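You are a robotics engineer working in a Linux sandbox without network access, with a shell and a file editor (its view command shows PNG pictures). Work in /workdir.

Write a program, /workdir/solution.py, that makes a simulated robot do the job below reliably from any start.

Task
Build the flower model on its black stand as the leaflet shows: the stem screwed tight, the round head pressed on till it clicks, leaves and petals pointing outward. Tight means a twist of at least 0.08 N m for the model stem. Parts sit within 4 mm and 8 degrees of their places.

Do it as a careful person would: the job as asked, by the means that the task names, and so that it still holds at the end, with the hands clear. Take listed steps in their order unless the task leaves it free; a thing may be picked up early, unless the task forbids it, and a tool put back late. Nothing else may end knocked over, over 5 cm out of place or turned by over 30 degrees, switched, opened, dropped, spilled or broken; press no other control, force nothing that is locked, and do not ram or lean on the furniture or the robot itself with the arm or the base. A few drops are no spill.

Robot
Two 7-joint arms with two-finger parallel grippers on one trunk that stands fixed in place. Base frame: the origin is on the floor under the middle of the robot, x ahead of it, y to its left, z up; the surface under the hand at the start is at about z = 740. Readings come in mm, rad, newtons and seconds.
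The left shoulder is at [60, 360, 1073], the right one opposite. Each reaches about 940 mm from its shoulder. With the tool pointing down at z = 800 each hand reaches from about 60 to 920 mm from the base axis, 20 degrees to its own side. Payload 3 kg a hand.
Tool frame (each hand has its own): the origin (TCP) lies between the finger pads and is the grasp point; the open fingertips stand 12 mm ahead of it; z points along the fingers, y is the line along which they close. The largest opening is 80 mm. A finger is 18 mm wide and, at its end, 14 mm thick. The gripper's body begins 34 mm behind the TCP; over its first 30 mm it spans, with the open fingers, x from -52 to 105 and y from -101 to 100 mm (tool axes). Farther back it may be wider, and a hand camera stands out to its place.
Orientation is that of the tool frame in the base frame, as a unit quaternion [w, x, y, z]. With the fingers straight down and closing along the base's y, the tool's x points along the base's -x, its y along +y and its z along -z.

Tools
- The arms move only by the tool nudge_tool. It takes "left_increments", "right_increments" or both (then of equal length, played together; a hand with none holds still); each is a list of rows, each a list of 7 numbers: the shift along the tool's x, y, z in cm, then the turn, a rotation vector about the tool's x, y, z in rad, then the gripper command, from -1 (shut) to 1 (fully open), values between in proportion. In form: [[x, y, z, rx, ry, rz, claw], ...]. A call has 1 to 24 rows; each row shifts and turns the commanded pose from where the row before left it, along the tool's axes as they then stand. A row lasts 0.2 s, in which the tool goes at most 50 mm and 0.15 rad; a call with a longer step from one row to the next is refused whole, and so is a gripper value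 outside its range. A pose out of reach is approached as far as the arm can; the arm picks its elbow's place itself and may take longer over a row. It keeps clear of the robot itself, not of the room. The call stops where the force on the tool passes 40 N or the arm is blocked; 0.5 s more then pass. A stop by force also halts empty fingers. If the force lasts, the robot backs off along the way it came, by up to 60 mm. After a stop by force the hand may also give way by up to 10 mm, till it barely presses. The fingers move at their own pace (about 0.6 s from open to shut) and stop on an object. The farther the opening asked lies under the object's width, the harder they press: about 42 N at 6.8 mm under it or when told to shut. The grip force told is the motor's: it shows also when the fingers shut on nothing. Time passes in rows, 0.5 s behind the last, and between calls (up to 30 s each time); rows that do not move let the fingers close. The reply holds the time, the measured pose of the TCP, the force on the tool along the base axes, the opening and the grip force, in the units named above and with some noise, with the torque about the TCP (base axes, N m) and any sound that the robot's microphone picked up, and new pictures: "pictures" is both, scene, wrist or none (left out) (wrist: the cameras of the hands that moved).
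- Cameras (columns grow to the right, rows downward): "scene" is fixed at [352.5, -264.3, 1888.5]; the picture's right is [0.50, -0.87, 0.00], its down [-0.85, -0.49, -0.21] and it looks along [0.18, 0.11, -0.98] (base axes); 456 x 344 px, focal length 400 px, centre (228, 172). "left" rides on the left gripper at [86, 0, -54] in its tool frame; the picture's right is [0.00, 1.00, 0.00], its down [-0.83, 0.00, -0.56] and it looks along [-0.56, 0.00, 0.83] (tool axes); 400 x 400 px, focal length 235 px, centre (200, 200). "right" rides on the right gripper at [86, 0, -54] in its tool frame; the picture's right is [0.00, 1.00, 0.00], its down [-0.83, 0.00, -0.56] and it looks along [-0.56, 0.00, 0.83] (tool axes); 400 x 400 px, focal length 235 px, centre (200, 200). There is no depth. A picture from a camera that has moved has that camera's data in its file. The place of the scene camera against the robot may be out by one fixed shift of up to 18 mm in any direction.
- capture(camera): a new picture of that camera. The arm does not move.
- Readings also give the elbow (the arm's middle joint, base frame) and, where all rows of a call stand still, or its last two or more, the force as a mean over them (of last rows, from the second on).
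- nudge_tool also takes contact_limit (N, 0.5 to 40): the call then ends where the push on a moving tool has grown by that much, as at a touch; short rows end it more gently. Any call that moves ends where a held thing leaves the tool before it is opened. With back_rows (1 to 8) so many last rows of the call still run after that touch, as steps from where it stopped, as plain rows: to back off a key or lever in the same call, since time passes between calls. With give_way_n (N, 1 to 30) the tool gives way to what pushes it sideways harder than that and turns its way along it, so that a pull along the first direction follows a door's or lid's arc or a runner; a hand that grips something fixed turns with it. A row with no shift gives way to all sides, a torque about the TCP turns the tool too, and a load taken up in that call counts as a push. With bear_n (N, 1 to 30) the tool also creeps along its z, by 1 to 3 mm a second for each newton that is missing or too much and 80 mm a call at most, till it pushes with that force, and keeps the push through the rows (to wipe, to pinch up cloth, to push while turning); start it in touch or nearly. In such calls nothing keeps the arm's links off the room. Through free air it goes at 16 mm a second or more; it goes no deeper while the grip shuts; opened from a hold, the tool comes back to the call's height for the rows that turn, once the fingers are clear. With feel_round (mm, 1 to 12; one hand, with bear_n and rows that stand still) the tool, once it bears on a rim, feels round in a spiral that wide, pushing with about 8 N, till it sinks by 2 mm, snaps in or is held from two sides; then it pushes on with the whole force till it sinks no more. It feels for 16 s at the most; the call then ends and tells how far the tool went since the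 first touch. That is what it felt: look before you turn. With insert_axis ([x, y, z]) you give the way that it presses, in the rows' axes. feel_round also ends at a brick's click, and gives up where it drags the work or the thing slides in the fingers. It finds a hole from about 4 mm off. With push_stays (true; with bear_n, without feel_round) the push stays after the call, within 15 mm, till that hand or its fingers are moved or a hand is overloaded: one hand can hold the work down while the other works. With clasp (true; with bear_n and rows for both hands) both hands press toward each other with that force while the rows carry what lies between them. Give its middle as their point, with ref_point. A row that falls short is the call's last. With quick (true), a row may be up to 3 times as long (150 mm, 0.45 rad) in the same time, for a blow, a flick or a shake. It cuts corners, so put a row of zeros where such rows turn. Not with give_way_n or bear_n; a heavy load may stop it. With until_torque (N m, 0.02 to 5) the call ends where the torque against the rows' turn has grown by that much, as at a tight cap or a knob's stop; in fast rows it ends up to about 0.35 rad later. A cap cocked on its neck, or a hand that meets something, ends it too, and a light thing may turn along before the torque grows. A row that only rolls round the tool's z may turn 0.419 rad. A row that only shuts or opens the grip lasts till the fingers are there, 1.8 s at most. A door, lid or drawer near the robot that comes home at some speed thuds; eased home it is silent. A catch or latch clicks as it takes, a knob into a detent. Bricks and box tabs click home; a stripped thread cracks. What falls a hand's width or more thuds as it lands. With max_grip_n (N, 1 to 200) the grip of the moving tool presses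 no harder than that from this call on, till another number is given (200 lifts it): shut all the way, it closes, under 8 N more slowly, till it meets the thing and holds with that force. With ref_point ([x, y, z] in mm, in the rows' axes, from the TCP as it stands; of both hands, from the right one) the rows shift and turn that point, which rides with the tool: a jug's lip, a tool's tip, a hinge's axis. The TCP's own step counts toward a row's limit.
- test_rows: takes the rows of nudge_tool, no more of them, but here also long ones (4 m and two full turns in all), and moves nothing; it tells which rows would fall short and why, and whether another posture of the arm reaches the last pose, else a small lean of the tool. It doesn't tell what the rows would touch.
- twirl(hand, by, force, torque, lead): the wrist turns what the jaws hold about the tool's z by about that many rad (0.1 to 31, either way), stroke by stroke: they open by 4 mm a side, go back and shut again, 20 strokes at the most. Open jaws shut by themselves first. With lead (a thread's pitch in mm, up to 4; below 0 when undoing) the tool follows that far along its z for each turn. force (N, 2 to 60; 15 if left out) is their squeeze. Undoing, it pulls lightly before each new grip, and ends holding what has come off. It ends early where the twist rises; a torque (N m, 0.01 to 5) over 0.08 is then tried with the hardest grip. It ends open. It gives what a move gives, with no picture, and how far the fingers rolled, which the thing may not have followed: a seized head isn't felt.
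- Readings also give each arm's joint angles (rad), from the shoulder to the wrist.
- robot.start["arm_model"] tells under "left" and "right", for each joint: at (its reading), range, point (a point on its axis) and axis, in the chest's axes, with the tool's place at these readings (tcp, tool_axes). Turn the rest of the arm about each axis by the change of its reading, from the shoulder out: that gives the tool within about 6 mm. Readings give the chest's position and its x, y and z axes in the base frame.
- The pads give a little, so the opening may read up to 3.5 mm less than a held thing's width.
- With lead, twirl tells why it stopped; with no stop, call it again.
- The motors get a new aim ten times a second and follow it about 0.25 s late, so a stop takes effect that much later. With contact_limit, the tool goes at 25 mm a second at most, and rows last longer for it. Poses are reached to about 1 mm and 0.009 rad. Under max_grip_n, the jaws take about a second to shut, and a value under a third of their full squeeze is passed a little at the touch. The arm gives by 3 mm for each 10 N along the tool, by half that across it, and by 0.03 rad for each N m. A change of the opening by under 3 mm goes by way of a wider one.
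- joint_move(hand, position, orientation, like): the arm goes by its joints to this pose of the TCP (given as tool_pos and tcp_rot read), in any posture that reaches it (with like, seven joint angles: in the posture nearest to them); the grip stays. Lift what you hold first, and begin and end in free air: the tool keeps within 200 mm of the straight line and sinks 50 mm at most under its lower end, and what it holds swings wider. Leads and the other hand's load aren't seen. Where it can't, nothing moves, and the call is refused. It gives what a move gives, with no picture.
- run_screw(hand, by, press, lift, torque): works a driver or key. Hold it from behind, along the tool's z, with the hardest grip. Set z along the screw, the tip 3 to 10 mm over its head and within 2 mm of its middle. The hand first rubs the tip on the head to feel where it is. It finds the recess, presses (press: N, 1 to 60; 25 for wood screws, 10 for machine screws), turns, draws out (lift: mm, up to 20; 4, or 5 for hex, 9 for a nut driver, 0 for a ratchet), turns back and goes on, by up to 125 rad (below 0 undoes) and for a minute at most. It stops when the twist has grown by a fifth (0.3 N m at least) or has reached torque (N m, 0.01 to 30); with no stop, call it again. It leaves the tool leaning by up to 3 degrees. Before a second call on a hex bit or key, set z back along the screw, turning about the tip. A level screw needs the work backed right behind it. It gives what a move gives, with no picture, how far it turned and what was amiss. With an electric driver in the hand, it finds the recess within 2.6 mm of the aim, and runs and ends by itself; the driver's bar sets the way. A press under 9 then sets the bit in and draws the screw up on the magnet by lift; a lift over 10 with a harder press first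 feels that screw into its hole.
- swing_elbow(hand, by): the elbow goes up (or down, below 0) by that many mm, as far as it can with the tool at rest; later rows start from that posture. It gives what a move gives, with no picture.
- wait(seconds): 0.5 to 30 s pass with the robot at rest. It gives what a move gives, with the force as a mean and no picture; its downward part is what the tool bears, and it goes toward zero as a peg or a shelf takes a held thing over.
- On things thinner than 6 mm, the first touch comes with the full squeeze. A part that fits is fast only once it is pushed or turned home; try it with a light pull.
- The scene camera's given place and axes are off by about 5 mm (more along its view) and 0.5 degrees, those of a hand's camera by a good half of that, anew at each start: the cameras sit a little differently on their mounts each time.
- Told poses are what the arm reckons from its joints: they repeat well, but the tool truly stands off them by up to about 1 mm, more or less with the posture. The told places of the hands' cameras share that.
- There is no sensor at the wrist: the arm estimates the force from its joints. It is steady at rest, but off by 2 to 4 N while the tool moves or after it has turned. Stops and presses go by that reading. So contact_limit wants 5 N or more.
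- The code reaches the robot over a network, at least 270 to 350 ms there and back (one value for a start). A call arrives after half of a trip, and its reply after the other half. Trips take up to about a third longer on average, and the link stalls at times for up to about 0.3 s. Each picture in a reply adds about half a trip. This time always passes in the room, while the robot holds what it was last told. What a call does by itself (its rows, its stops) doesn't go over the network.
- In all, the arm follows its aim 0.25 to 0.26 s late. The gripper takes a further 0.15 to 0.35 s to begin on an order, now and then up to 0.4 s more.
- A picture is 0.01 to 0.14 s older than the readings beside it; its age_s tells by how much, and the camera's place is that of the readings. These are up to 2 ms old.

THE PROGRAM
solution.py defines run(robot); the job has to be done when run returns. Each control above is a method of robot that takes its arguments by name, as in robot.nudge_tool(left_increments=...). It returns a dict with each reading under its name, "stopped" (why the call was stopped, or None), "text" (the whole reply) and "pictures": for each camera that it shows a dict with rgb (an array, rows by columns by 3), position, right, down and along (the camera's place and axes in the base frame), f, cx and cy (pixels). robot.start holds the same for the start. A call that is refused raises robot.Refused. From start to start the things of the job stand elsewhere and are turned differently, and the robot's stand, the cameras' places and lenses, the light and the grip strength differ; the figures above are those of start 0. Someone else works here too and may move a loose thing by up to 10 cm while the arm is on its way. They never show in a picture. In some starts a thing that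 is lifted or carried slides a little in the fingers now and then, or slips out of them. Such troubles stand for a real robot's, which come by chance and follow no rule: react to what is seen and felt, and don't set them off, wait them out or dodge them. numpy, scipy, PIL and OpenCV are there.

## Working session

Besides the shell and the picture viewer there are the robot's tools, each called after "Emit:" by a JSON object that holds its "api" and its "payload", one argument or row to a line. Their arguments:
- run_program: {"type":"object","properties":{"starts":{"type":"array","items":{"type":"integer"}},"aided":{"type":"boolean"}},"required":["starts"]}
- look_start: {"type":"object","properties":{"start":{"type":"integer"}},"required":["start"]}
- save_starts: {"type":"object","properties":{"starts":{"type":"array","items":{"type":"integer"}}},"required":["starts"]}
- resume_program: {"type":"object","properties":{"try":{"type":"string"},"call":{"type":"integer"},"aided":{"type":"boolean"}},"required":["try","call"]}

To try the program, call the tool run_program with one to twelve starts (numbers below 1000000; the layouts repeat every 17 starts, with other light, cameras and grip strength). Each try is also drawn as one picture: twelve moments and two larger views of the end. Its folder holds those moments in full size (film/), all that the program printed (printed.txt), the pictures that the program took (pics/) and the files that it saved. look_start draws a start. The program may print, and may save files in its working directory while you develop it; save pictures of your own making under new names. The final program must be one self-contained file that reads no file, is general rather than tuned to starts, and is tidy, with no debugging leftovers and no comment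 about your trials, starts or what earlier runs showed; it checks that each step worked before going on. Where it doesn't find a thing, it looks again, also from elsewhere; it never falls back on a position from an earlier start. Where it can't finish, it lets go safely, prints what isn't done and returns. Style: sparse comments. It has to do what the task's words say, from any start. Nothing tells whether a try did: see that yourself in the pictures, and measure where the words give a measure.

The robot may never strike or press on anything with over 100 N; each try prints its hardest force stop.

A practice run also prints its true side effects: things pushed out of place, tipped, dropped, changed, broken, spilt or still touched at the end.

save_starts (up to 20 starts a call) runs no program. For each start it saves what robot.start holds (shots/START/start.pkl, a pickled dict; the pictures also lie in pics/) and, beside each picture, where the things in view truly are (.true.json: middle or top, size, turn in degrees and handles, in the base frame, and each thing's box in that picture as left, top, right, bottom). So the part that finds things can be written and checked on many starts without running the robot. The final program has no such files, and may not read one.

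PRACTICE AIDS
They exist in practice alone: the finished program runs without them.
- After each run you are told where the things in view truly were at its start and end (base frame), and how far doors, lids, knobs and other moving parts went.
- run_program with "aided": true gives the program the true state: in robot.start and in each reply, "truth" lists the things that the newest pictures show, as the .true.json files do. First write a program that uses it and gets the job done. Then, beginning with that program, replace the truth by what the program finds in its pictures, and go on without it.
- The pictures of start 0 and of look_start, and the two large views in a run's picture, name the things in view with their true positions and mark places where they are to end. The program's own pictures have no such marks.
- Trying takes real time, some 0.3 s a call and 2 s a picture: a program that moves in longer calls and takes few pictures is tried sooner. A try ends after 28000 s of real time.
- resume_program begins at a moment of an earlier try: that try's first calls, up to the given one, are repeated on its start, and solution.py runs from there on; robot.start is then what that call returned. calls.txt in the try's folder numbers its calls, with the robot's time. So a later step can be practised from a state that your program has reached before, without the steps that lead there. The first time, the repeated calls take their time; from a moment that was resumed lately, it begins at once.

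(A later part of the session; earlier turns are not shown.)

Emit:
{"api": "run_program", "payload": {
  "starts": [104,105,106,111,113,114,117,107,110,116]
}}

```text
start 104: the program ran to its end; ended at 1215 s after 657 calls; force stops 0; side effects: none; picture: runs/014_start104/film.png
truly, at the start (base frame, mm): model stand middle [782.0, -17.0, 757.0], turned 0.0 degrees; model leaf middle [846.0, 370.0, 743.0], turned 69.0 degrees; model leaf middle [838.0, 116.0, 743.0], turned 94.0 degrees; sepal ring middle [853.0, -360.0, 766.0], turned 148.0 degrees; seed pod middle [531.0, -193.0, 760.0], turned 154.0 degrees; model petal middle [574.0, 270.0, 753.0], turned -27.0 degrees; model petal middle [505.0, -40.0, 744.0], turned -22.0 degrees; model petal middle [574.0, 406.0, 744.0], turned 73.0 degrees; model petal middle [646.0, 128.0, 753.0], turned -5.0 degrees; model petal middle [738.0, -138.0, 744.0], turned 0.0 degrees; model stamen middle [693.0, -302.0, 787.0], turned -95.0 degrees; model stamen middle [689.0, -346.0, 787.0], turned -95.0 degrees; model stamen middle [685.0, -390.0, 787.0], turned -95.0 degrees; model stamen middle [681.0, -434.0, 787.0], turned -95.0 degrees; model stamen middle [677.0, -477.0, 787.0], turned -95.0 degrees; model stigma middle [445.0, -228.0, 748.0], turned 42.0 degrees
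truly, at the end (base frame, mm): model stand middle [746.0, -29.0, 757.0], turned -1.0 degrees; model leaf middle [838.0, -31.0, 777.0], turned -1.0 degrees; model leaf middle [653.0, -29.0, 777.0], turned 179.0 degrees; sepal ring middle [750.0, -32.0, 850.0], turned 143.0 degrees; seed pod middle [746.0, -29.0, 909.0], turned 126.0 degrees; model petal middle [685.0, 15.0, 911.0], turned 144.0 degrees; model petal middle [769.0, 41.0, 911.0], turned 72.0 degrees; model petal middle [685.0, -73.0, 911.0], turned -144.0 degrees; model petal middle [820.0, -30.0, 911.0], turned 0.0 degrees; model petal middle [769.0, -101.0, 911.0], turned -72.0 degrees; model stamen middle [722.0, -29.0, 919.0], turned -52.0 degrees; model stamen middle [739.0, -7.0, 919.0], turned -15.0 degrees; model stamen middle [738.0, -51.0, 919.0], turned -143.0 degrees; model stamen middle [765.0, -16.0, 919.0], turned -37.0 degrees; model stamen middle [765.0, -43.0, 919.0], turned -18.0 degrees; model stigma middle [746.0, -29.0, 951.0], turned -156.0 degrees
The flower model is built.
real 1583 cpu 137

start 105: the program ran to its end; ended at 1366 s after 727 calls; force stops 0; side effects: none; picture: runs/014_start105/film.png
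truly, at the start (base frame, mm): model stand middle [608.0, -135.0, 757.0], turned -97.0 degrees; model leaf middle [740.0, 335.0, 743.0], turned -178.0 degrees; model leaf middle [680.0, 71.0, 743.0], turned -84.0 degrees; sepal ring middle [751.0, -347.0, 750.0], turned 137.0 degrees; seed pod middle [662.0, -560.0, 760.0], turned -133.0 degrees; model petal middle [817.0, 166.0, 744.0], turned -163.0 degrees; model petal middle [463.0, 164.0, 753.0], turned 5.0 degrees; model petal middle [436.0, -126.0, 744.0], turned 46.0 degrees; model petal middle [440.0, 19.0, 744.0], turned -176.0 degrees; model stamen middle [530.0, -280.0, 787.0], turned -90.0 degrees; model stamen middle [530.0, -324.0, 787.0], turned -90.0 degrees; model stamen middle [530.0, -368.0, 787.0], turned -90.0 degrees; model stamen middle [530.0, -412.0, 787.0], turned -90.0 degrees; model stamen middle [530.0, -456.0, 787.0], turned -90.0 degrees; model stigma middle [457.0, -245.0, 748.0], turned 14.0 degrees; model stem middle [555.0, -553.0, 794.0], turned -121.0 degrees
truly, at the end (base frame, mm): model stand middle [608.0, -135.0, 757.0], turned -97.0 degrees; model leaf middle [596.0, -227.0, 777.0], turned -97.0 degrees; model leaf middle [619.0, -43.0, 777.0], turned 83.0 degrees; sepal ring middle [610.0, -139.0, 850.0], turned 117.0 degrees; seed pod middle [608.0, -134.0, 909.0], turned -113.0 degrees; model petal middle [534.0, -149.0, 911.0], turned -169.0 degrees; model petal middle [676.0, -166.0, 911.0], turned -25.0 degrees; model petal middle [571.0, -69.0, 911.0], turned 119.0 degrees; model petal middle [658.0, -80.0, 911.0], turned 47.0 degrees; model petal middle [599.0, -209.0, 911.0], turned -97.0 degrees; model stamen middle [611.0, -111.0, 919.0], turned -6.0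 degrees; model stamen middle [587.0, -125.0, 919.0], turned -73.0 degrees; model stamen middle [592.0, -152.0, 919.0], turned -39.0 degrees; model stamen middle [631.0, -130.0, 919.0], turned -101.0 degrees; model stamen middle [619.0, -155.0, 919.0], turned -63.0 degrees; model stigma middle [608.0, -135.0, 951.0], turned -156.0 degrees
Trouble: the head is not where it was
Trouble: the petal has shifted in the fingers
The flower model is built.
real 1759 cpu 195

start 106: the program ran to its end; ended at 1369 s after 712 calls; force stops 0; side effects: none; picture: runs/014_start106/film.png
truly, at the start (base frame, mm): model stand middle [695.0, -12.0, 757.0], turned -174.0 degrees; model leaf middle [819.0, 327.0, 743.0], turned -26.0 degrees; model leaf middle [440.0, -57.0, 743.0], turned 159.0 degrees; sepal ring middle [716.0, -297.0, 766.0], turned 40.0 degrees; seed pod middle [824.0, -263.0, 760.0], turned 177.0 degrees; model petal middle [571.0, 333.0, 753.0], turned -92.0 degrees; model petal middle [623.0, 245.0, 780.0], turned 0.0 degrees; model petal middle [411.0, 67.0, 744.0], turned 107.0 degrees; model petal middle [795.0, 139.0, 744.0], turned -54.0 degrees; model petal middle [801.0, -149.0, 744.0], turned -91.0 degrees; model stamen middle [577.0, -281.0, 787.0], turned -92.0 degrees; model stamen middle [575.0, -325.0, 787.0], turned -92.0 degrees; model stamen middle [574.0, -369.0, 787.0], turned -92.0 degrees; model stamen middle [573.0, -413.0, 787.0], turned -92.0 degrees; model stamen middle [572.0, -457.0, 787.0], turned -92.0 degrees; model stigma middle [458.0, -325.0, 748.0], turned -98.0 degrees
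truly, at the end (base frame, mm): model stand middle [695.0, -12.0, 757.0], turned -174.0 degrees; model leaf middle [787.0, -2.0, 777.0], turned 6.0 degrees; model leaf middle [603.0, -22.0, 777.0], turned -174.0 degrees; sepal ring middle [691.0, -15.0, 850.0], turned 42.0 degrees; seed pod middle [694.0, -12.0, 909.0], turned -174.0 degrees; model petal middle [620.0, -20.0, 911.0], turned -174.0 degrees; model petal middle [679.0, -85.0, 911.0], turned -102.0 degrees; model petal middle [665.0, 57.0, 911.0], turned 114.0 degrees; model petal middle [750.0, 38.0, 911.0], turned 42.0 degrees; model petal middle [759.0, -49.0, 911.0], turned -30.0 degrees; model stamen middle [677.0, -27.0, 919.0], turned 0.0 degrees; model stamen middle [718.0, -9.0, 919.0], turned -63.0 degrees; model stamen middle [704.0, -33.0, 919.0], turned -14.0 degrees; model stamen middle [699.0, 11.0, 919.0], turned -21.0 degrees; model stamen middle [675.0, 0.0, 919.0], turned -87.0 degrees; model stigma middle [694.0, -12.0, 951.0], turned 1.0 degrees
Trouble: the left arm was stopped: stopped (left hand): the held thing left the tool; the commanded pose is now the measured one
Trouble: the left hand did not arrive: stopped in row 3 (left hand): the held thing left the tool; the commanded pose is now the measured one
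The flower model is built.
real 1768 cpu 189

start 111: the program ran to its end; ended at 1168 s after 608 calls; force stops 0; side effects: none; picture: runs/014_start111/film.png
truly, at the start (base frame, mm): model stand middle [576.0, -54.0, 757.0], turned 69.0 degrees; model leaf middle [734.0, 376.0, 743.0], turned -87.0 degrees; model leaf middle [699.0, 210.0, 751.0], turned 172.0 degrees; sepal ring middle [722.0, -275.0, 759.0], turned 40.0 degrees; seed pod middle [753.0, -173.0, 760.0], turned -3.0 degrees; model petal middle [383.0, 378.0, 744.0], turned -1.0 degrees; model petal middle [545.0, 442.0, 744.0], turned -92.0 degrees; model petal middle [443.0, 0.0, 744.0], turned -94.0 degrees; model petal middle [504.0, 230.0, 753.0], turned -20.0 degrees; model petal middle [725.0, 86.0, 744.0], turned 6.0 degrees; model stamen middle [536.0, -281.0, 787.0], turned -90.0 degrees; model stamen middle [536.0, -325.0, 787.0], turned -90.0 degrees; model stamen middle [536.0, -369.0, 787.0], turned -90.0 degrees; model stamen middle [536.0, -413.0, 787.0], turned -90.0 degrees; model stamen middle [536.0, -457.0, 787.0], turned -90.0 degrees; model stigma middle [481.0, -530.0, 748.0], turned 4.0 degrees
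truly, at the end (base frame, mm): model stand middle [577.0, -54.0, 757.0], turned 69.0 degrees; model leaf middle [544.0, -140.0, 777.0], turned -111.0 degrees; model leaf middle [610.0, 32.0, 777.0], turned 69.0 degrees; sepal ring middle [575.0, -58.0, 850.0], turned 69.0 degrees; seed pod middle [577.0, -54.0, 909.0], turned 44.0 degrees; model petal middle [518.0, -7.0, 911.0], turned 141.0 degrees; model petal middle [597.0, -126.0, 911.0], turned -75.0 degrees; model petal middle [651.0, -57.0, 911.0], turned -3.0 degrees; model petal middle [603.0, 16.0, 911.0], turned 69.0 degrees; model petal middle [514.0, -95.0, 911.0], turned -147.0 degrees; model stamen middle [594.0, -69.0, 919.0], turned -101.0 degrees; model stamen middle [570.0, -31.0, 919.0], turned -8.0 degrees; model stamen middle [553.0, -53.0, 919.0], turned -47.0 degrees; model stamen middle [596.0, -41.0, 919.0], turned -108.0 degrees; model stamen middle [568.0, -76.0, 919.0], turned -125.0 degrees; model stigma middle [577.0, -54.0, 951.0], turned -131.0 degrees
The flower model is built.
real 1562 cpu 194

start 113: the program ran to its end; ended at 1467 s after 784 calls; force stops 0; side effects: none; picture: runs/014_start113/film.png
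truly, at the start (base frame, mm): model stand middle [666.0, -120.0, 757.0], turned 14.0 degrees; model leaf middle [805.0, 253.0, 743.0], turned 165.0 degrees; model leaf middle [515.0, 67.0, 743.0], turned -31.0 degrees; sepal ring middle [719.0, -347.0, 766.0], turned -69.0 degrees; seed pod middle [540.0, -548.0, 760.0], turned 61.0 degrees; model petal middle [688.0, 403.0, 744.0], turned 25.0 degrees; model petal middle [523.0, 380.0, 753.0], turned -94.0 degrees; model petal middle [401.0, 147.0, 744.0], turned 71.0 degrees; model petal middle [749.0, 44.0, 744.0], turned 1.0 degrees; model petal middle [646.0, 23.0, 744.0], turned -172.0 degrees; model stamen middle [594.0, -299.0, 787.0], turned -79.0 degrees; model stamen middle [602.0, -342.0, 787.0], turned -79.0 degrees; model stamen middle [610.0, -385.0, 787.0], turned -79.0 degrees; model stamen middle [618.0, -429.0, 787.0], turned -79.0 degrees; model stamen middle [626.0, -472.0, 787.0], turned -79.0 degrees; model stigma middle [355.0, -515.0, 748.0], turned 134.0 degrees
truly, at the end (base frame, mm): model stand middle [666.0, -120.0, 757.0], turned 14.0 degrees; model leaf middle [576.0, -143.0, 777.0], turned -166.0 degrees; model leaf middle [756.0, -98.0, 777.0], turned 14.0 degrees; sepal ring middle [664.0, -116.0, 850.0], turned -58.0 degrees; seed pod middle [666.0, -120.0, 909.0], turned 76.0 degrees; model petal middle [618.0, -178.0, 911.0], turned -130.0 degrees; model petal middle [706.0, -184.0, 911.0], turned -58.0 degrees; model petal middle [671.0, -46.0, 911.0], turned 86.0 degrees; model petal middle [596.0, -93.0, 911.0], turned 158.0 degrees; model petal middle [738.0, -102.0, 911.0], turned 14.0 degrees; model stamen middle [643.0, -126.0, 919.0], turned -22.0 degrees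; model stamen middle [687.0, -129.0, 919.0], turned -34.0 degrees; model stamen middle [681.0, -102.0, 919.0], turned -75.0 degrees; model stamen middle [653.0, -101.0, 919.0], turned -112.0 degrees; model stamen middle [665.0, -144.0, 919.0], turned -15.0 degrees; model stigma middle [666.0, -121.0, 951.0], turned 166.0 degrees
Trouble: the petal is not where it was
Trouble: the petal has shifted in the fingers
The flower model is built.
real 1863 cpu 215

start 114: the program ran to its end; ended at 1782 s after 969 calls; force stops 0; side effects: none; picture: runs/014_start114/film.png
truly, at the start (base frame, mm): model stand middle [591.0, -52.0, 757.0], turned -95.0 degrees; model leaf middle [751.0, 413.0, 743.0], turned 22.0 degrees; model leaf middle [696.0, 235.0, 751.0], turned 125.0 degrees; sepal ring middle [604.0, -346.0, 766.0], turned 122.0 degrees; seed pod middle [752.0, -377.0, 760.0], turned 127.0 degrees; model petal middle [535.0, 410.0, 744.0], turned -161.0 degrees; model petal middle [444.0, 185.0, 744.0], turned 143.0 degrees; model petal middle [463.0, -141.0, 744.0], turned -100.0 degrees; model petal middle [417.0, -14.0, 744.0], turned -77.0 degrees; model petal middle [732.0, 74.0, 744.0], turned -93.0 degrees; model stamen middle [482.0, -310.0, 787.0], turned -79.0 degrees; model stamen middle [490.0, -353.0, 787.0], turned -79.0 degrees; model stamen middle [499.0, -396.0, 787.0], turned -79.0 degrees; model stamen middle [508.0, -439.0, 787.0], turned -79.0 degrees; model stamen middle [516.0, -482.0, 787.0], turned -79.0 degrees; model stigma middle [618.0, -196.0, 748.0], turned -106.0 degrees
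truly, at the end (base frame, mm): model stand middle [591.0, -52.0, 757.0], turned -95.0 degrees; model leaf middle [583.0, -144.0, 777.0], turned -95.0 degrees; model leaf middle [599.0, 40.0, 777.0], turned 85.0 degrees; sepal ring middle [593.0, -56.0, 850.0], turned 122.0 degrees; seed pod middle [590.0, -52.0, 909.0], turned -147.0 degrees; model petal middle [584.0, -126.0, 911.0], turned -95.0 degrees; model petal middle [553.0, 12.0, 911.0], turned 121.0 degrees; model petal middle [659.0, -81.0, 911.0], turned -23.0 degrees; model petal middle [640.0, 4.0, 911.0], turned 49.0 degrees; model petal middle [518.0, -68.0, 911.0], turned -167.0 degrees; model stamen middle [614.0, -46.0, 919.0], turned -27.0 degrees; model stamen middle [593.0, -28.0, 919.0], turned -5.0 degrees; model stamen middle [603.0, -72.0, 919.0], turned -50.0 degrees; model stamen middle [576.0, -70.0, 919.0], turned 45.0 degrees; model stamen middle [569.0, -43.0, 919.0], turned -84.0 degrees; model stigma middle [590.0, -52.0, 951.0], turned 167.0 degrees
Trouble: the leaf does not go in
Trouble: the leaf does not go in
Trouble: the leaf does not go in
Trouble: the right arm cannot get there: it found no way there; nothing moved
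The flower model is built.
real 2294 cpu 271

start 117: the program ran to its end; ended at 1257 s after 664 calls; force stops 0; side effects: none; picture: runs/014_start117/film.png
truly, at the start (base frame, mm): model stand middle [592.0, -58.0, 757.0], turned 6.0 degrees; model leaf middle [454.0, 157.0, 743.0], turned -67.0 degrees; model leaf middle [596.0, 408.0, 743.0], turned 137.0 degrees; sepal ring middle [726.0, -319.0, 759.0], turned -103.0 degrees; seed pod middle [686.0, -466.0, 778.0], turned -17.0 degrees; model petal middle [754.0, 346.0, 744.0], turned 106.0 degrees; model petal middle [773.0, 209.0, 744.0], turned 26.0 degrees; model petal middle [748.0, 67.0, 744.0], turned -77.0 degrees; model petal middle [774.0, -121.0, 744.0], turned -16.0 degrees; model petal middle [392.0, -110.0, 744.0], turned 71.0 degrees; model stamen middle [537.0, -286.0, 787.0], turned -87.0 degrees; model stamen middle [539.0, -329.0, 787.0], turned -87.0 degrees; model stamen middle [542.0, -373.0, 787.0], turned -87.0 degrees; model stamen middle [544.0, -417.0, 787.0], turned -87.0 degrees; model stamen middle [546.0, -461.0, 787.0], turned -87.0 degrees; model stigma middle [379.0, -436.0, 748.0], turned 7.0 degrees
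truly, at the end (base frame, mm): model stand middle [592.0, -58.0, 757.0], turned 6.0 degrees; model leaf middle [684.0, -48.0, 777.0], turned 6.0 degrees; model leaf middle [500.0, -68.0, 777.0], turned -174.0 degrees; sepal ring middle [591.0, -53.0, 850.0], turned -66.0 degrees; seed pod middle [592.0, -58.0, 909.0], turned 22.0 degrees; model petal middle [623.0, -126.0, 911.0], turned -66.0 degrees; model petal middle [537.0, -108.0, 911.0], turned -138.0 degrees; model petal middle [667.0, -50.0, 911.0], turned 6.0 degrees; model petal middle [528.0, -21.0, 911.0], turned 150.0 degrees; model petal middle [608.0, 15.0, 911.0], turned 78.0 degrees; model stamen middle [610.0, -42.0, 919.0], turned -78.0 degrees; model stamen middle [612.0, -70.0, 919.0], turned -70.0 degrees; model stamen middle [569.0, -60.0, 919.0], turned -16.0 degrees; model stamen middle [588.0, -81.0, 919.0], turned -110.0 degrees; model stamen middle [583.0, -37.0, 919.0], turned -124.0 degrees; model stigma middle [593.0, -58.0, 951.0], turned -111.0 degrees
Trouble: the head is not where it was
The flower model is built.
real 1638 cpu 179

start 107: the program ran to its end; ended at 1256 s after 676 calls; force stops 0; side effects: none; picture: runs/014_start107/film.png
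truly, at the start (base frame, mm): model stand middle [638.0, -133.0, 757.0], turned 94.0 degrees; model leaf middle [780.0, 329.0, 743.0], turned -31.0 degrees; model leaf middle [772.0, -64.0, 743.0], turned -99.0 degrees; sepal ring middle [700.0, -408.0, 766.0], turned 87.0 degrees; seed pod middle [640.0, -534.0, 760.0], turned -109.0 degrees; model petal middle [592.0, 433.0, 744.0], turned -102.0 degrees; model petal middle [687.0, 84.0, 744.0], turned -151.0 degrees; model petal middle [382.0, 149.0, 744.0], turned -74.0 degrees; model petal middle [789.0, 197.0, 744.0], turned 89.0 degrees; model petal middle [440.0, -98.0, 744.0], turned 106.0 degrees; model stamen middle [607.0, -268.0, 787.0], turned -95.0 degrees; model stamen middle [603.0, -312.0, 787.0], turned -95.0 degrees; model stamen middle [600.0, -356.0, 787.0], turned -95.0 degrees; model stamen middle [596.0, -400.0, 787.0], turned -95.0 degrees; model stamen middle [593.0, -443.0, 787.0], turned -95.0 degrees; model stigma middle [387.0, -479.0, 748.0], turned 96.0 degrees
truly, at the end (base frame, mm): model stand middle [638.0, -133.0, 757.0], turned 95.0 degrees; model leaf middle [646.0, -225.0, 777.0], turned -85.0 degrees; model leaf middle [631.0, -41.0, 777.0], turned 95.0 degrees; sepal ring middle [639.0, -138.0, 850.0], turned 94.0 degrees; seed pod middle [638.0, -133.0, 909.0], turned -133.0 degrees; model petal middle [566.0, -115.0, 911.0], turned 166.0 degrees; model petal middle [707.0, -105.0, 911.0], turned 22.0 degrees; model petal middle [633.0, -59.0, 911.0], turned 94.0 degrees; model petal middle [599.0, -197.0, 911.0], turned -122.0 degrees; model petal middle [687.0, -190.0, 911.0], turned -50.0 degrees; model stamen middle [661.0, -139.0, 919.0], turned -146.0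 degrees; model stamen middle [640.0, -156.0, 919.0], turned -120.0 degrees; model stamen middle [651.0, -113.0, 919.0], turned -33.0 degrees; model stamen middle [623.0, -115.0, 919.0], turned -96.0 degrees; model stamen middle [617.0, -142.0, 919.0], turned 19.0 degrees; model stigma middle [638.0, -133.0, 951.0], turned -3.0 degrees
Trouble: the sepal is not where it was
The flower model is built.
real 1649 cpu 172

start 110: the program ran to its end; ended at 1211 s after 649 calls; force stops 0; side effects: none; picture: runs/014_start110/film.png
truly, at the start (base frame, mm): model stand middle [593.0, -31.0, 757.0], turned 96.0 degrees; model leaf middle [606.0, 384.0, 751.0], turned -83.0 degrees; model leaf middle [652.0, -172.0, 743.0], turned 3.0 degrees; sepal ring middle [701.0, -459.0, 766.0], turned 175.0 degrees; seed pod middle [730.0, -316.0, 760.0], turned 94.0 degrees; model petal middle [379.0, 168.0, 744.0], turned -159.0 degrees; model petal middle [514.0, 284.0, 753.0], turned 68.0 degrees; model petal middle [427.0, 40.0, 744.0], turned 45.0 degrees; model petal middle [882.0, 259.0, 744.0], turned 132.0 degrees; model petal middle [729.0, 85.0, 744.0], turned -57.0 degrees; model stamen middle [530.0, -280.0, 787.0], turned -90.0 degrees; model stamen middle [530.0, -324.0, 787.0], turned -90.0 degrees; model stamen middle [530.0, -368.0, 787.0], turned -90.0 degrees; model stamen middle [530.0, -412.0, 787.0], turned -90.0 degrees; model stamen middle [530.0, -456.0, 787.0], turned -90.0 degrees; model stigma middle [445.0, -299.0, 748.0], turned 52.0 degrees
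truly, at the end (base frame, mm): model stand middle [593.0, -31.0, 757.0], turned 96.0 degrees; model leaf middle [603.0, -123.0, 777.0], turned -84.0 degrees; model leaf middle [584.0, 61.0, 777.0], turned 96.0 degrees; sepal ring middle [596.0, -27.0, 850.0], turned -120.0 degrees; seed pod middle [593.0, -31.0, 909.0], turned 141.0 degrees; model petal middle [555.0, -95.0, 911.0], turned -120.0 degrees; model petal middle [643.0, -87.0, 911.0], turned -48.0 degrees; model petal middle [586.0, 43.0, 911.0], turned 96.0 degrees; model petal middle [520.0, -15.0, 911.0], turned 168.0 degrees; model petal middle [662.0, -1.0, 911.0], turned 24.0 degrees; model stamen middle [577.0, -13.0, 919.0], turned -103.0 degrees; model stamen middle [596.0, -55.0, 919.0], turned -64.0 degrees; model stamen middle [572.0, -40.0, 919.0], turned -17.0 degrees; model stamen middle [605.0, -10.0, 919.0], turned -72.0 degrees; model stamen middle [616.0, -36.0, 919.0], turned -2.0 degrees; model stigma middle [593.0, -32.0, 951.0], turned -170.0 degrees
Trouble: the head is not where it was
The flower model is built.
real 1572 cpu 192

start 116: the program ran to its end; ended at 1231 s after 648 calls; force stops 0; side effects: none; picture: runs/014_start116/film.png
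truly, at the start (base frame, mm): model stand middle [519.0, -48.0, 757.0], turned 30.0 degrees; model leaf middle [709.0, 358.0, 743.0], turned -92.0 degrees; model leaf middle [329.0, 23.0, 743.0], turned 121.0 degrees; sepal ring middle [761.0, -339.0, 752.0], turned 107.0 degrees; seed pod middle [477.0, -274.0, 760.0], turned -55.0 degrees; model petal middle [521.0, 334.0, 744.0], turned -132.0 degrees; model petal middle [734.0, 154.0, 744.0], turned -107.0 degrees; model petal middle [573.0, 175.0, 780.0], turned 0.0 degrees; model petal middle [573.0, 105.0, 780.0], turned 0.0 degrees; model petal middle [771.0, -50.0, 744.0], turned -53.0 degrees; model stamen middle [552.0, -296.0, 787.0], turned -92.0 degrees; model stamen middle [551.0, -340.0, 787.0], turned -92.0 degrees; model stamen middle [549.0, -384.0, 787.0], turned -92.0 degrees; model stamen middle [547.0, -428.0, 787.0], turned -92.0 degrees; model stamen middle [545.0, -472.0, 787.0], turned -92.0 degrees; model stigma middle [686.0, -208.0, 748.0], turned 131.0 degrees
truly, at the end (base frame, mm): model stand middle [519.0, -47.0, 757.0], turned 30.0 degrees; model leaf middle [439.0, -94.0, 777.0], turned -150.0 degrees; model leaf middle [600.0, -2.0, 777.0], turned 30.0 degrees; sepal ring middle [524.0, -48.0, 850.0], turned 174.0 degrees; seed pod middle [519.0, -48.0, 909.0], turned -124.0 degrees; model petal middle [584.0, -10.0, 911.0], turned 30.0 degrees; model petal middle [445.0, -40.0, 911.0], turned 174.0 degrees; model petal middle [504.0, 26.0, 911.0], turned 102.0 degrees; model petal middle [575.0, -97.0, 911.0], turned -42.0 degrees; model petal middle [489.0, -116.0, 911.0], turned -114.0 degrees; model stamen middle [524.0, -71.0, 919.0], turned -101.0 degrees; model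 stamen middle [499.0, -59.0, 919.0], turned -20.0 degrees; model stamen middle [502.0, -32.0, 919.0], turned -102.0 degrees; model stamen middle [529.0, -26.0, 919.0], turned -51.0 degrees; model stamen middle [543.0, -50.0, 919.0], turned 26.0 degrees; model stigma middle [519.0, -48.0, 951.0], turned -13.0 degrees
The flower model is built.
real 1631 cpu 194
```

```bash
cd /workdir && cat dev/n.sh dev/t.sh && grep -n "TROUBLE\|PLAN" runs/014_start114/notes.txt | head -30
```

```text
#!/bin/bash
# n.sh run from to
grep -v '^left_\|^right_\|^chest\|^time' /workdir/runs/$1/notes.txt | sed 's/  */ /g; s/\[ /[/g; s/\(left\|right\) joints allow[^]]*]//' | awk -v a=${2:-0} -v b=${3:-9999} '$1+0>=a && $1+0<=b' | cut -c1-230
#!/bin/bash
# t.sh run [lines before] [max troubles]
/workdir/dev/n.sh $1 | grep -m ${3:-3} -B ${2:-4} TROUBLE
3:40 91s PLAN leaf [('left', 0.6, 28), ('left', 0.6, 10)] 
39:85 175s TROUBLE the leaf does not go in
43:132 244s PLAN leaf [('left', 0.0, 18), ('left', 2.5, 8)] 
76:168 309s TROUBLE the leaf does not go in
80:210 376s PLAN leaf [('left', 0.0, 18), ('left', 5.4, 8)] 
112:246 444s TROUBLE the leaf does not go in
116:290 514s PLAN leaf [('left', 0.0, 18), ('left', 5.0, 35)] LAY
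121:300 534s PLAN leaf [('right', 0.6, 38), ('right', 0.3, 10)] 
141:332 584s PLAN leaf [('left', 0.2, 18), ('left', 0.1, 10)] 
160:365 645s PLAN stem [('left', 0.0, 0), ('left', 0.0, 0)] 
184:402 780s PLAN sepal [('right', 0.6, 0), ('right', 0.0, 0)] 
203:433 832s PLAN head [('right', 0.2, 18), ('right', 0.0, 0)] 
223:465 884s PLAN pod [('right', 0.0, 0), ('right', 0.0, 0)] 
242:495 929s PLAN petal [('left', 3.5, 27), ('left', 0.2, 10)] 
261:528 994s PLAN petal [('left', 7.2, 39), ('left', 0.4, 0)] 
280:563 1062s PLAN petal [('right', 7.2, 38), ('right', 0.4, 1)] 
299:597 1126s PLAN petal [('left', 7.2, 27), ('left', 1.2, 11)] 
318:630 1186s PLAN petal [('left', 2.3, 53), ('left', 1.8, 52)] LAY
324:653 1230s PLAN petal [('right', 1.0, 37), ('right', 0.4, 0)] 
328:658 1240s TROUBLE the right arm cannot get there: it found no way there; nothing moved
340:698 1303s PLAN petal [('right', 1.3, 27), ('right', 1.6, 10)] 
359:734 1373s PLAN stamen [('right', 7.0, 0), ('right', 0.0, 0)] 
378:765 1424s PLAN stamen [('right', 7.0, 0), ('right', 0.0, 0)] 
397:799 1480s PLAN stamen [('right', 7.0, 0), ('right', 0.0, 1)] 
416:832 1536s PLAN stamen [('right', 7.0, 1), ('right', 0.0, 1)] 
435:867 1591s PLAN stamen [('right', 0.0, 0), ('right', 0.1, 0)] 
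455:900 1644s PLAN stigma [('right', 5.3, 35), ('right', 0.6, 50), ('left', 0.2, 50), ('left', 0.2, 20)] 
```

View /workdir/runs/014_start114/film.png

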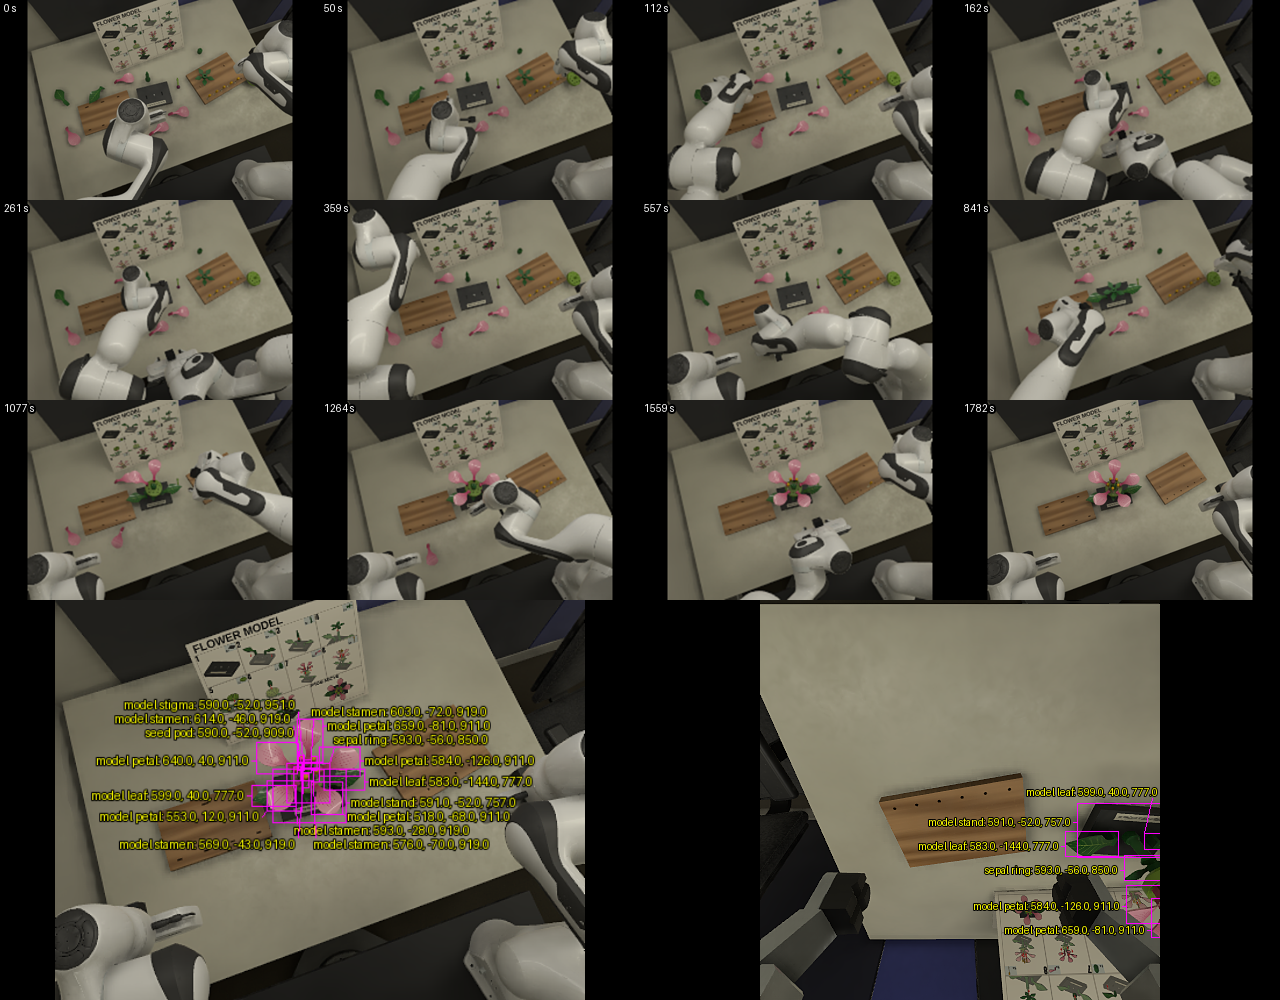

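```bash
cd /workdir && dev/n.sh 014_start114 0 170 | cut -c1-200; dev/n.sh 014_start114 290 365 | cut -c1-200
```

```text
22 25s first
40 91s calibrated 
40 91s PLAN leaf [('left', 0.6, 28), ('left', 0.6, 10)] 
42 104s look 0.96 1.00 215 220 [0.82 1.62 0.36 0.56 0.21 0.22]
44 108s look 0.73 0.77 192 208 [-0.07 -0.21 -0.19 -0.74 0.07 -0.23]
53 122s watch 0.62 0.38
56 128s slid 0.75 0.79 [0.73 0.19 -2.32 -0.47 0.84 0.16]
56 128s in hand 0.75 236 [0.01 0.19 -1.46 -0.48 0.61 0.24]
56 128s measure [[106, 132, 67, 98], [593, 605, 235, 254]] grip [0.18 0.19 -1.7 -0.55 0.64 0.25]
56 128s off [0.39 -0.33 58.67 0.38 0.53 -0.37] gap 4.42
60 132s slid 0.64 0.67 [0.89 0.16 -3.25 -0.11 2.72 -0.35]
60 132s in hand 0.67 224 [0.89 0.16 -3.25 -0.11 2.72 -0.35]
60 132s SLID
60 132s measure [[117, 141, 26, 78], [706, 720, 228, 246]] grip [-0.34 0.03 0.17 -0.04 -0.6 0.11]
60 132s off [-0.58 0.16 18.36 -0.12 1.52 0.7 ] gap 2.21
62 137s lined [0.43 -0.34 14.03 0.07 -0.09 0.13]
63 STOP stopped in row 5 (left hand): the force on the tool changed by as much as was asked; the commanded pose now lies on the row's line, as far along as the tool got
63 139s down [-0.39 -0.04 2.73 0.07 -0.09 0.13]
64 142s pressed 2.73
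65 144s pressed hard 2.63
69 147s slid 0.73 0.75 [-0.47 0.06 0.56 -0.11 -2.62 0.18]
69 147s in hand 0.73 218 [0. 0.06 -0.14 -0.16 -2.14 0.44]
69 147s measure [[125, 141, 31, 70], [729, 730, 224, 246]] grip [-0.96 0.08 -0.06 -0.16 -0.65 0.45]
69 147s off [0.91 0.49 15.36 -0.05 0.23 -0.18] gap 2.50
71 151s lined [-0.66 0.05 13.96 -0.06 0.23 -0.35]
72 STOP stopped in row 5 (left hand): the force on the tool changed by as much as was asked; the commanded pose now lies on the row's line, as far along as the tool got
72 154s down [-0.39 0.48 2.45 0.1 0.23 -0.36]
73 156s pressed 2.36
74 158s pressed hard 2.36
78 161s slid 0.75 0.74 [0.13 0.07 -0.07 -0.13 -2.54 0.48]
78 161s in hand 0.75 216 [0.02 0.08 -0.17 -0.14 -2.18 0.5 ]
78 161s measure [[124, 141, 34, 71], [720, 728, 223, 243]] grip [-0.86 0.1 -0.12 -0.13 -0.62 0.51]
78 161s off [-0.22 0.2 15.36 -0.02 0.26 -0.25] gap 2.10
80 166s lined [-0.07 0.25 14.86 -0.16 -0.23 -0.24]
81 STOP stopped in row 5 (left hand): the force on the tool changed by as much as was asked; the commanded pose now lies on the row's line, as far along as the tool got
81 168s down [-0.13 -0.08 2.56 -0.16 -0.23 -0.24]
82 170s pressed 2.56
83 172s pressed hard 2.46
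85 175s TROUBLE the leaf does not go in
92 184s slid 0.87 0.85 [0.24 0.06 -0.23 -0.04 -0.14 0.42]
92 184s in hand 0.87 147 [0.37 0.07 -0.21 -0.07 -0.37 0.42]
132 244s resurvey [('stamen', 517.0, -483.0, 787.0, 1, 0.88), ('stigma', 619.0, -196.0, 747.0, 86, 0.96), ('leaf', 751.0, 415.0, 741.0, 28, 0.86)]
132 244s PLAN leaf [('left', 0.0, 18), ('left', 2.5, 8)] 
134 253s watch 0.62 0.00
139 263s slid 0.78 0.77 [-0.23 0.06 0.82 -0.43 -1.09 0.53]
139 263s in hand 0.78 253 [0.31 0.01 0.24 -0.38 -1. 0.26]
139 263s measure [[116, 143, 67, 105], [632, 632, 237, 255]] grip [-0.27 0.06 0.64 -0.48 -0.92 0.38]
139 263s off [0.94 0.01 55.21 0.41 -0.89 -0.62] gap 4.39
143 268s slid 0.69 0.69 [-0.01 -0.01 -0.3 0.08 -0.05 0. ]
143 268s in hand 0.69 223 [-0.19 -0.02 -0.32 0.09 -0.05 -0.05]
143 268s measure [[116, 138, 28, 69], [726, 727, 225, 247]] grip [-0.92 0. -0.12 0.07 0. 0.01]
143 268s off [0.43 0. 17.64 -0.38 0.62 0.32] gap 2.48
145 272s lined [-0.05 -0.33 14.04 0.05 0.08 0.29]
146 STOP stopped in row 5 (left hand): the force on the tool changed by as much as was asked; the commanded pose now lies on the row's line, as far along as the tool got
146 274s down [-0.49 0.01 3.24 0.05 0.08 0.29]
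147 277s pressed 3.14
148 279s pressed hard 3.14
152 282s slid 0.76 0.77 [-0.45 -0.01 0.83 0. -2.62 -0.27]
152 282s in hand 0.76 220 [0.11 0.01 -0. -0.06 -2.03 0.02]
152 282s measure [[124, 140, 31, 73], [729, 730, 224, 245]] grip [-0.91 0.02 0.07 -0.05 -0.32 -0. ]
152 282s off [0.18 -0.17 14.93 0.11 -0.07 0.29] gap 2.60
154 285s lined [-0. -0.4 14.23 0.08 -0.07 -0.19]
155 STOP stopped in row 5 (left hand): the force on the tool changed by as much as was asked; the commanded pose now lies on the row's line, as far along as the tool got
155 287s down [-0.33 -0.17 3.13 0.08 -0.07 -0.19]
156 290s pressed 3.03
157 292s pressed hard 3.03
161 294s slid 0.74 0.76 [-0.42 0. 0.52 -0.06 -2.03 -0.2 ]
161 294s in hand 0.74 221 [-0.13 0. -0.07 -0.01 -1.45 0.03]
161 294s measure [[124, 140, 30, 72], [728, 730, 226, 245]] grip [-1.04 0.02 0.09 -0.02 -0.2 -0.01]
161 294s off [-0.37 0.01 15.28 0.06 0.05 -0.2 ] gap 2.36
163 299s lined [-0.04 -0.32 14.08 -0.08 -0.28 -0.11]
164 STOP stopped in row 5 (left hand): the force on the tool changed by as much as was asked; the commanded pose now lies on the row's line, as far along as the tool got
164 301s down [-0.35 -0.29 2.58 -0.08 -0.28 -0.11]
165 304s pressed 2.48
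166 306s pressed hard 2.48
168 309s TROUBLE the leaf does not go in
290 514s resurvey [('stamen', 517.0, -483.0, 788.0, 1, 0.93), ('stigma', 619.0, -197.0, 747.0, 86, 0.96), ('leaf', 751.0, 414.0, 741.0, 28, 0.87)]
290 514s PLAN leaf [('left', 0.0, 18), ('left', 5.0, 35)] LAY
293 522s slid 0.88 0.90 [-2.47 -0.01 3.05 0.06 -2.65 -0.11]
293 522s in hand 0.90 131 [-2.47 -0.01 3.05 0.06 -2.65 -0.11]
293 522s SLID
300 534s laid 0.96
300 534s PLAN leaf [('right', 0.6, 38), ('right', 0.3, 10)] 
303 547s look 0.99 1.00 215 222 [-0.41 -0.46 -0.08 -0.06 -0.17 0.03]
305 550s look 0.78 0.79 184 212 [0.18 0.14 -0.36 0.44 0.19 0.17]
314 565s watch 0.76 0.76
316 565s slid 0.88 0.88 [0.38 0.04 -0.68 0.09 -0.03 0.74]
316 565s in hand 0.88 179 [0.4 0.01 -0.69 0.1 -0.01 0.64]
316 565s measure [[118, 133, 29, 40], [602, 602, 116, 120]] grip [0.21 0.03 -0.56 0.1 0.04 0.8 ]
316 565s off [0.07 0.16 56.59 -0.25 0.18 -0.88] gap 6.12
320 570s slid 0.88 0.88 [0.64 -0.12 -1.41 0.15 0.07 -0.23]
320 570s in hand 0.88 197 [0.6 -0.13 -1.36 0.17 0.03 -0.3 ]
320 570s measure [[126, 138, 44, 56], [710, 711, 93, 96]] grip [0.21 -0.15 -1.26 0.16 0.76 -0.52]
320 570s off [-0.13 -0.9 17.51 0.12 0.9 1.29] gap 2.86
322 573s lined [0.11 -0.17 13.9 -0.11 0.09 0.01]
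323 STOP stopped in row 5 (right hand): the force on the tool changed by as much as was asked; the commanded pose now lies on the row's line, as far along as the tool got
323 575s down [0.03 0.14 2.1 -0.02 0.01 0.01]
324 578s pressed 2.00
326 578s slid 0.87 0.90 [0.26 -0.03 -1.22 0. -0.61 -0.16]
326 578s in hand 0.87 156 [0.17 -0.07 -0.87 0.04 -0.79 -0.33]
326 578s measure [[92, 107, 35, 48], [712, 713, 76, 76]] grip [-0.18 -0.11 -0.75 0.13 0.69 -0.65]
332 584s seated leaf 1.82 1.90 0.92 0.67 4.49
332 584s PLAN leaf [('left', 0.2, 18), ('left', 0.1, 10)] 
334 594s look 0.94 1.00 189 195 [-0.01 -0.78 0.14 -0.24 -0.38 -0.14]
336 597s look 0.78 0.99 174 215 [0.05 0.07 -0.23 0.01 0.1 0.06]
346 616s watch 0.90 0.81
349 621s slid 0.68 0.71 [-0.4 0.08 -0.52 -0.37 0.37 -0.06]
349 621s in hand 0.68 268 [-0.61 0.09 -0.38 -0.38 0.32 -0.1 ]
349 621s measure [[84, 151, 95, 112], [632, 632, 210, 233]] grip [-0.31 0.1 -0.73 -0.38 0.42 -0.06]
349 621s off [-0.09 0.08 58.37 0.14 0.21 0.2 ] gap 6.47
353 627s slid 0.73 0.74 [-0.24 0.16 -0.7 -0.15 0.19 0.07]
353 627s in hand 0.73 267 [-0.32 0.16 -0.61 -0.15 0.13 0.05]
353 627s measure [[85, 142, 107, 118], [603, 603, 148, 154]] grip [-0.13 0.17 -0.85 -0.18 0.44 0.07]
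353 627s off [-0.11 0.47 17.2 0.05 0.27 0.03] gap 6.04
355 632s lined [0.01 0.38 14.5 0.05 0.27 0.03]
356 634s down [0.1 0.15 0.5 -0.02 0.19 0.02]
357 637s pressed 0.50
359 637s slid 0.52 0.54 [0.38 0.29 1.26 0.02 -0.73 -1.26]
359 637s in hand 0.52 223 [-0.08 0.16 -0.52 -0.02 0.03 -0.11]
359 637s measure [[38, 121, 78, 105], [524, 526, 86, 88]] grip [0.16 0.18 -0.58 0.01 0.16 -0.21]
365 645s seated leaf 1.36 1.90 0.71 2.00 5.38
365 645s PLAN stem [('left', 0.0, 0), ('left', 0.0, 0)] 
```

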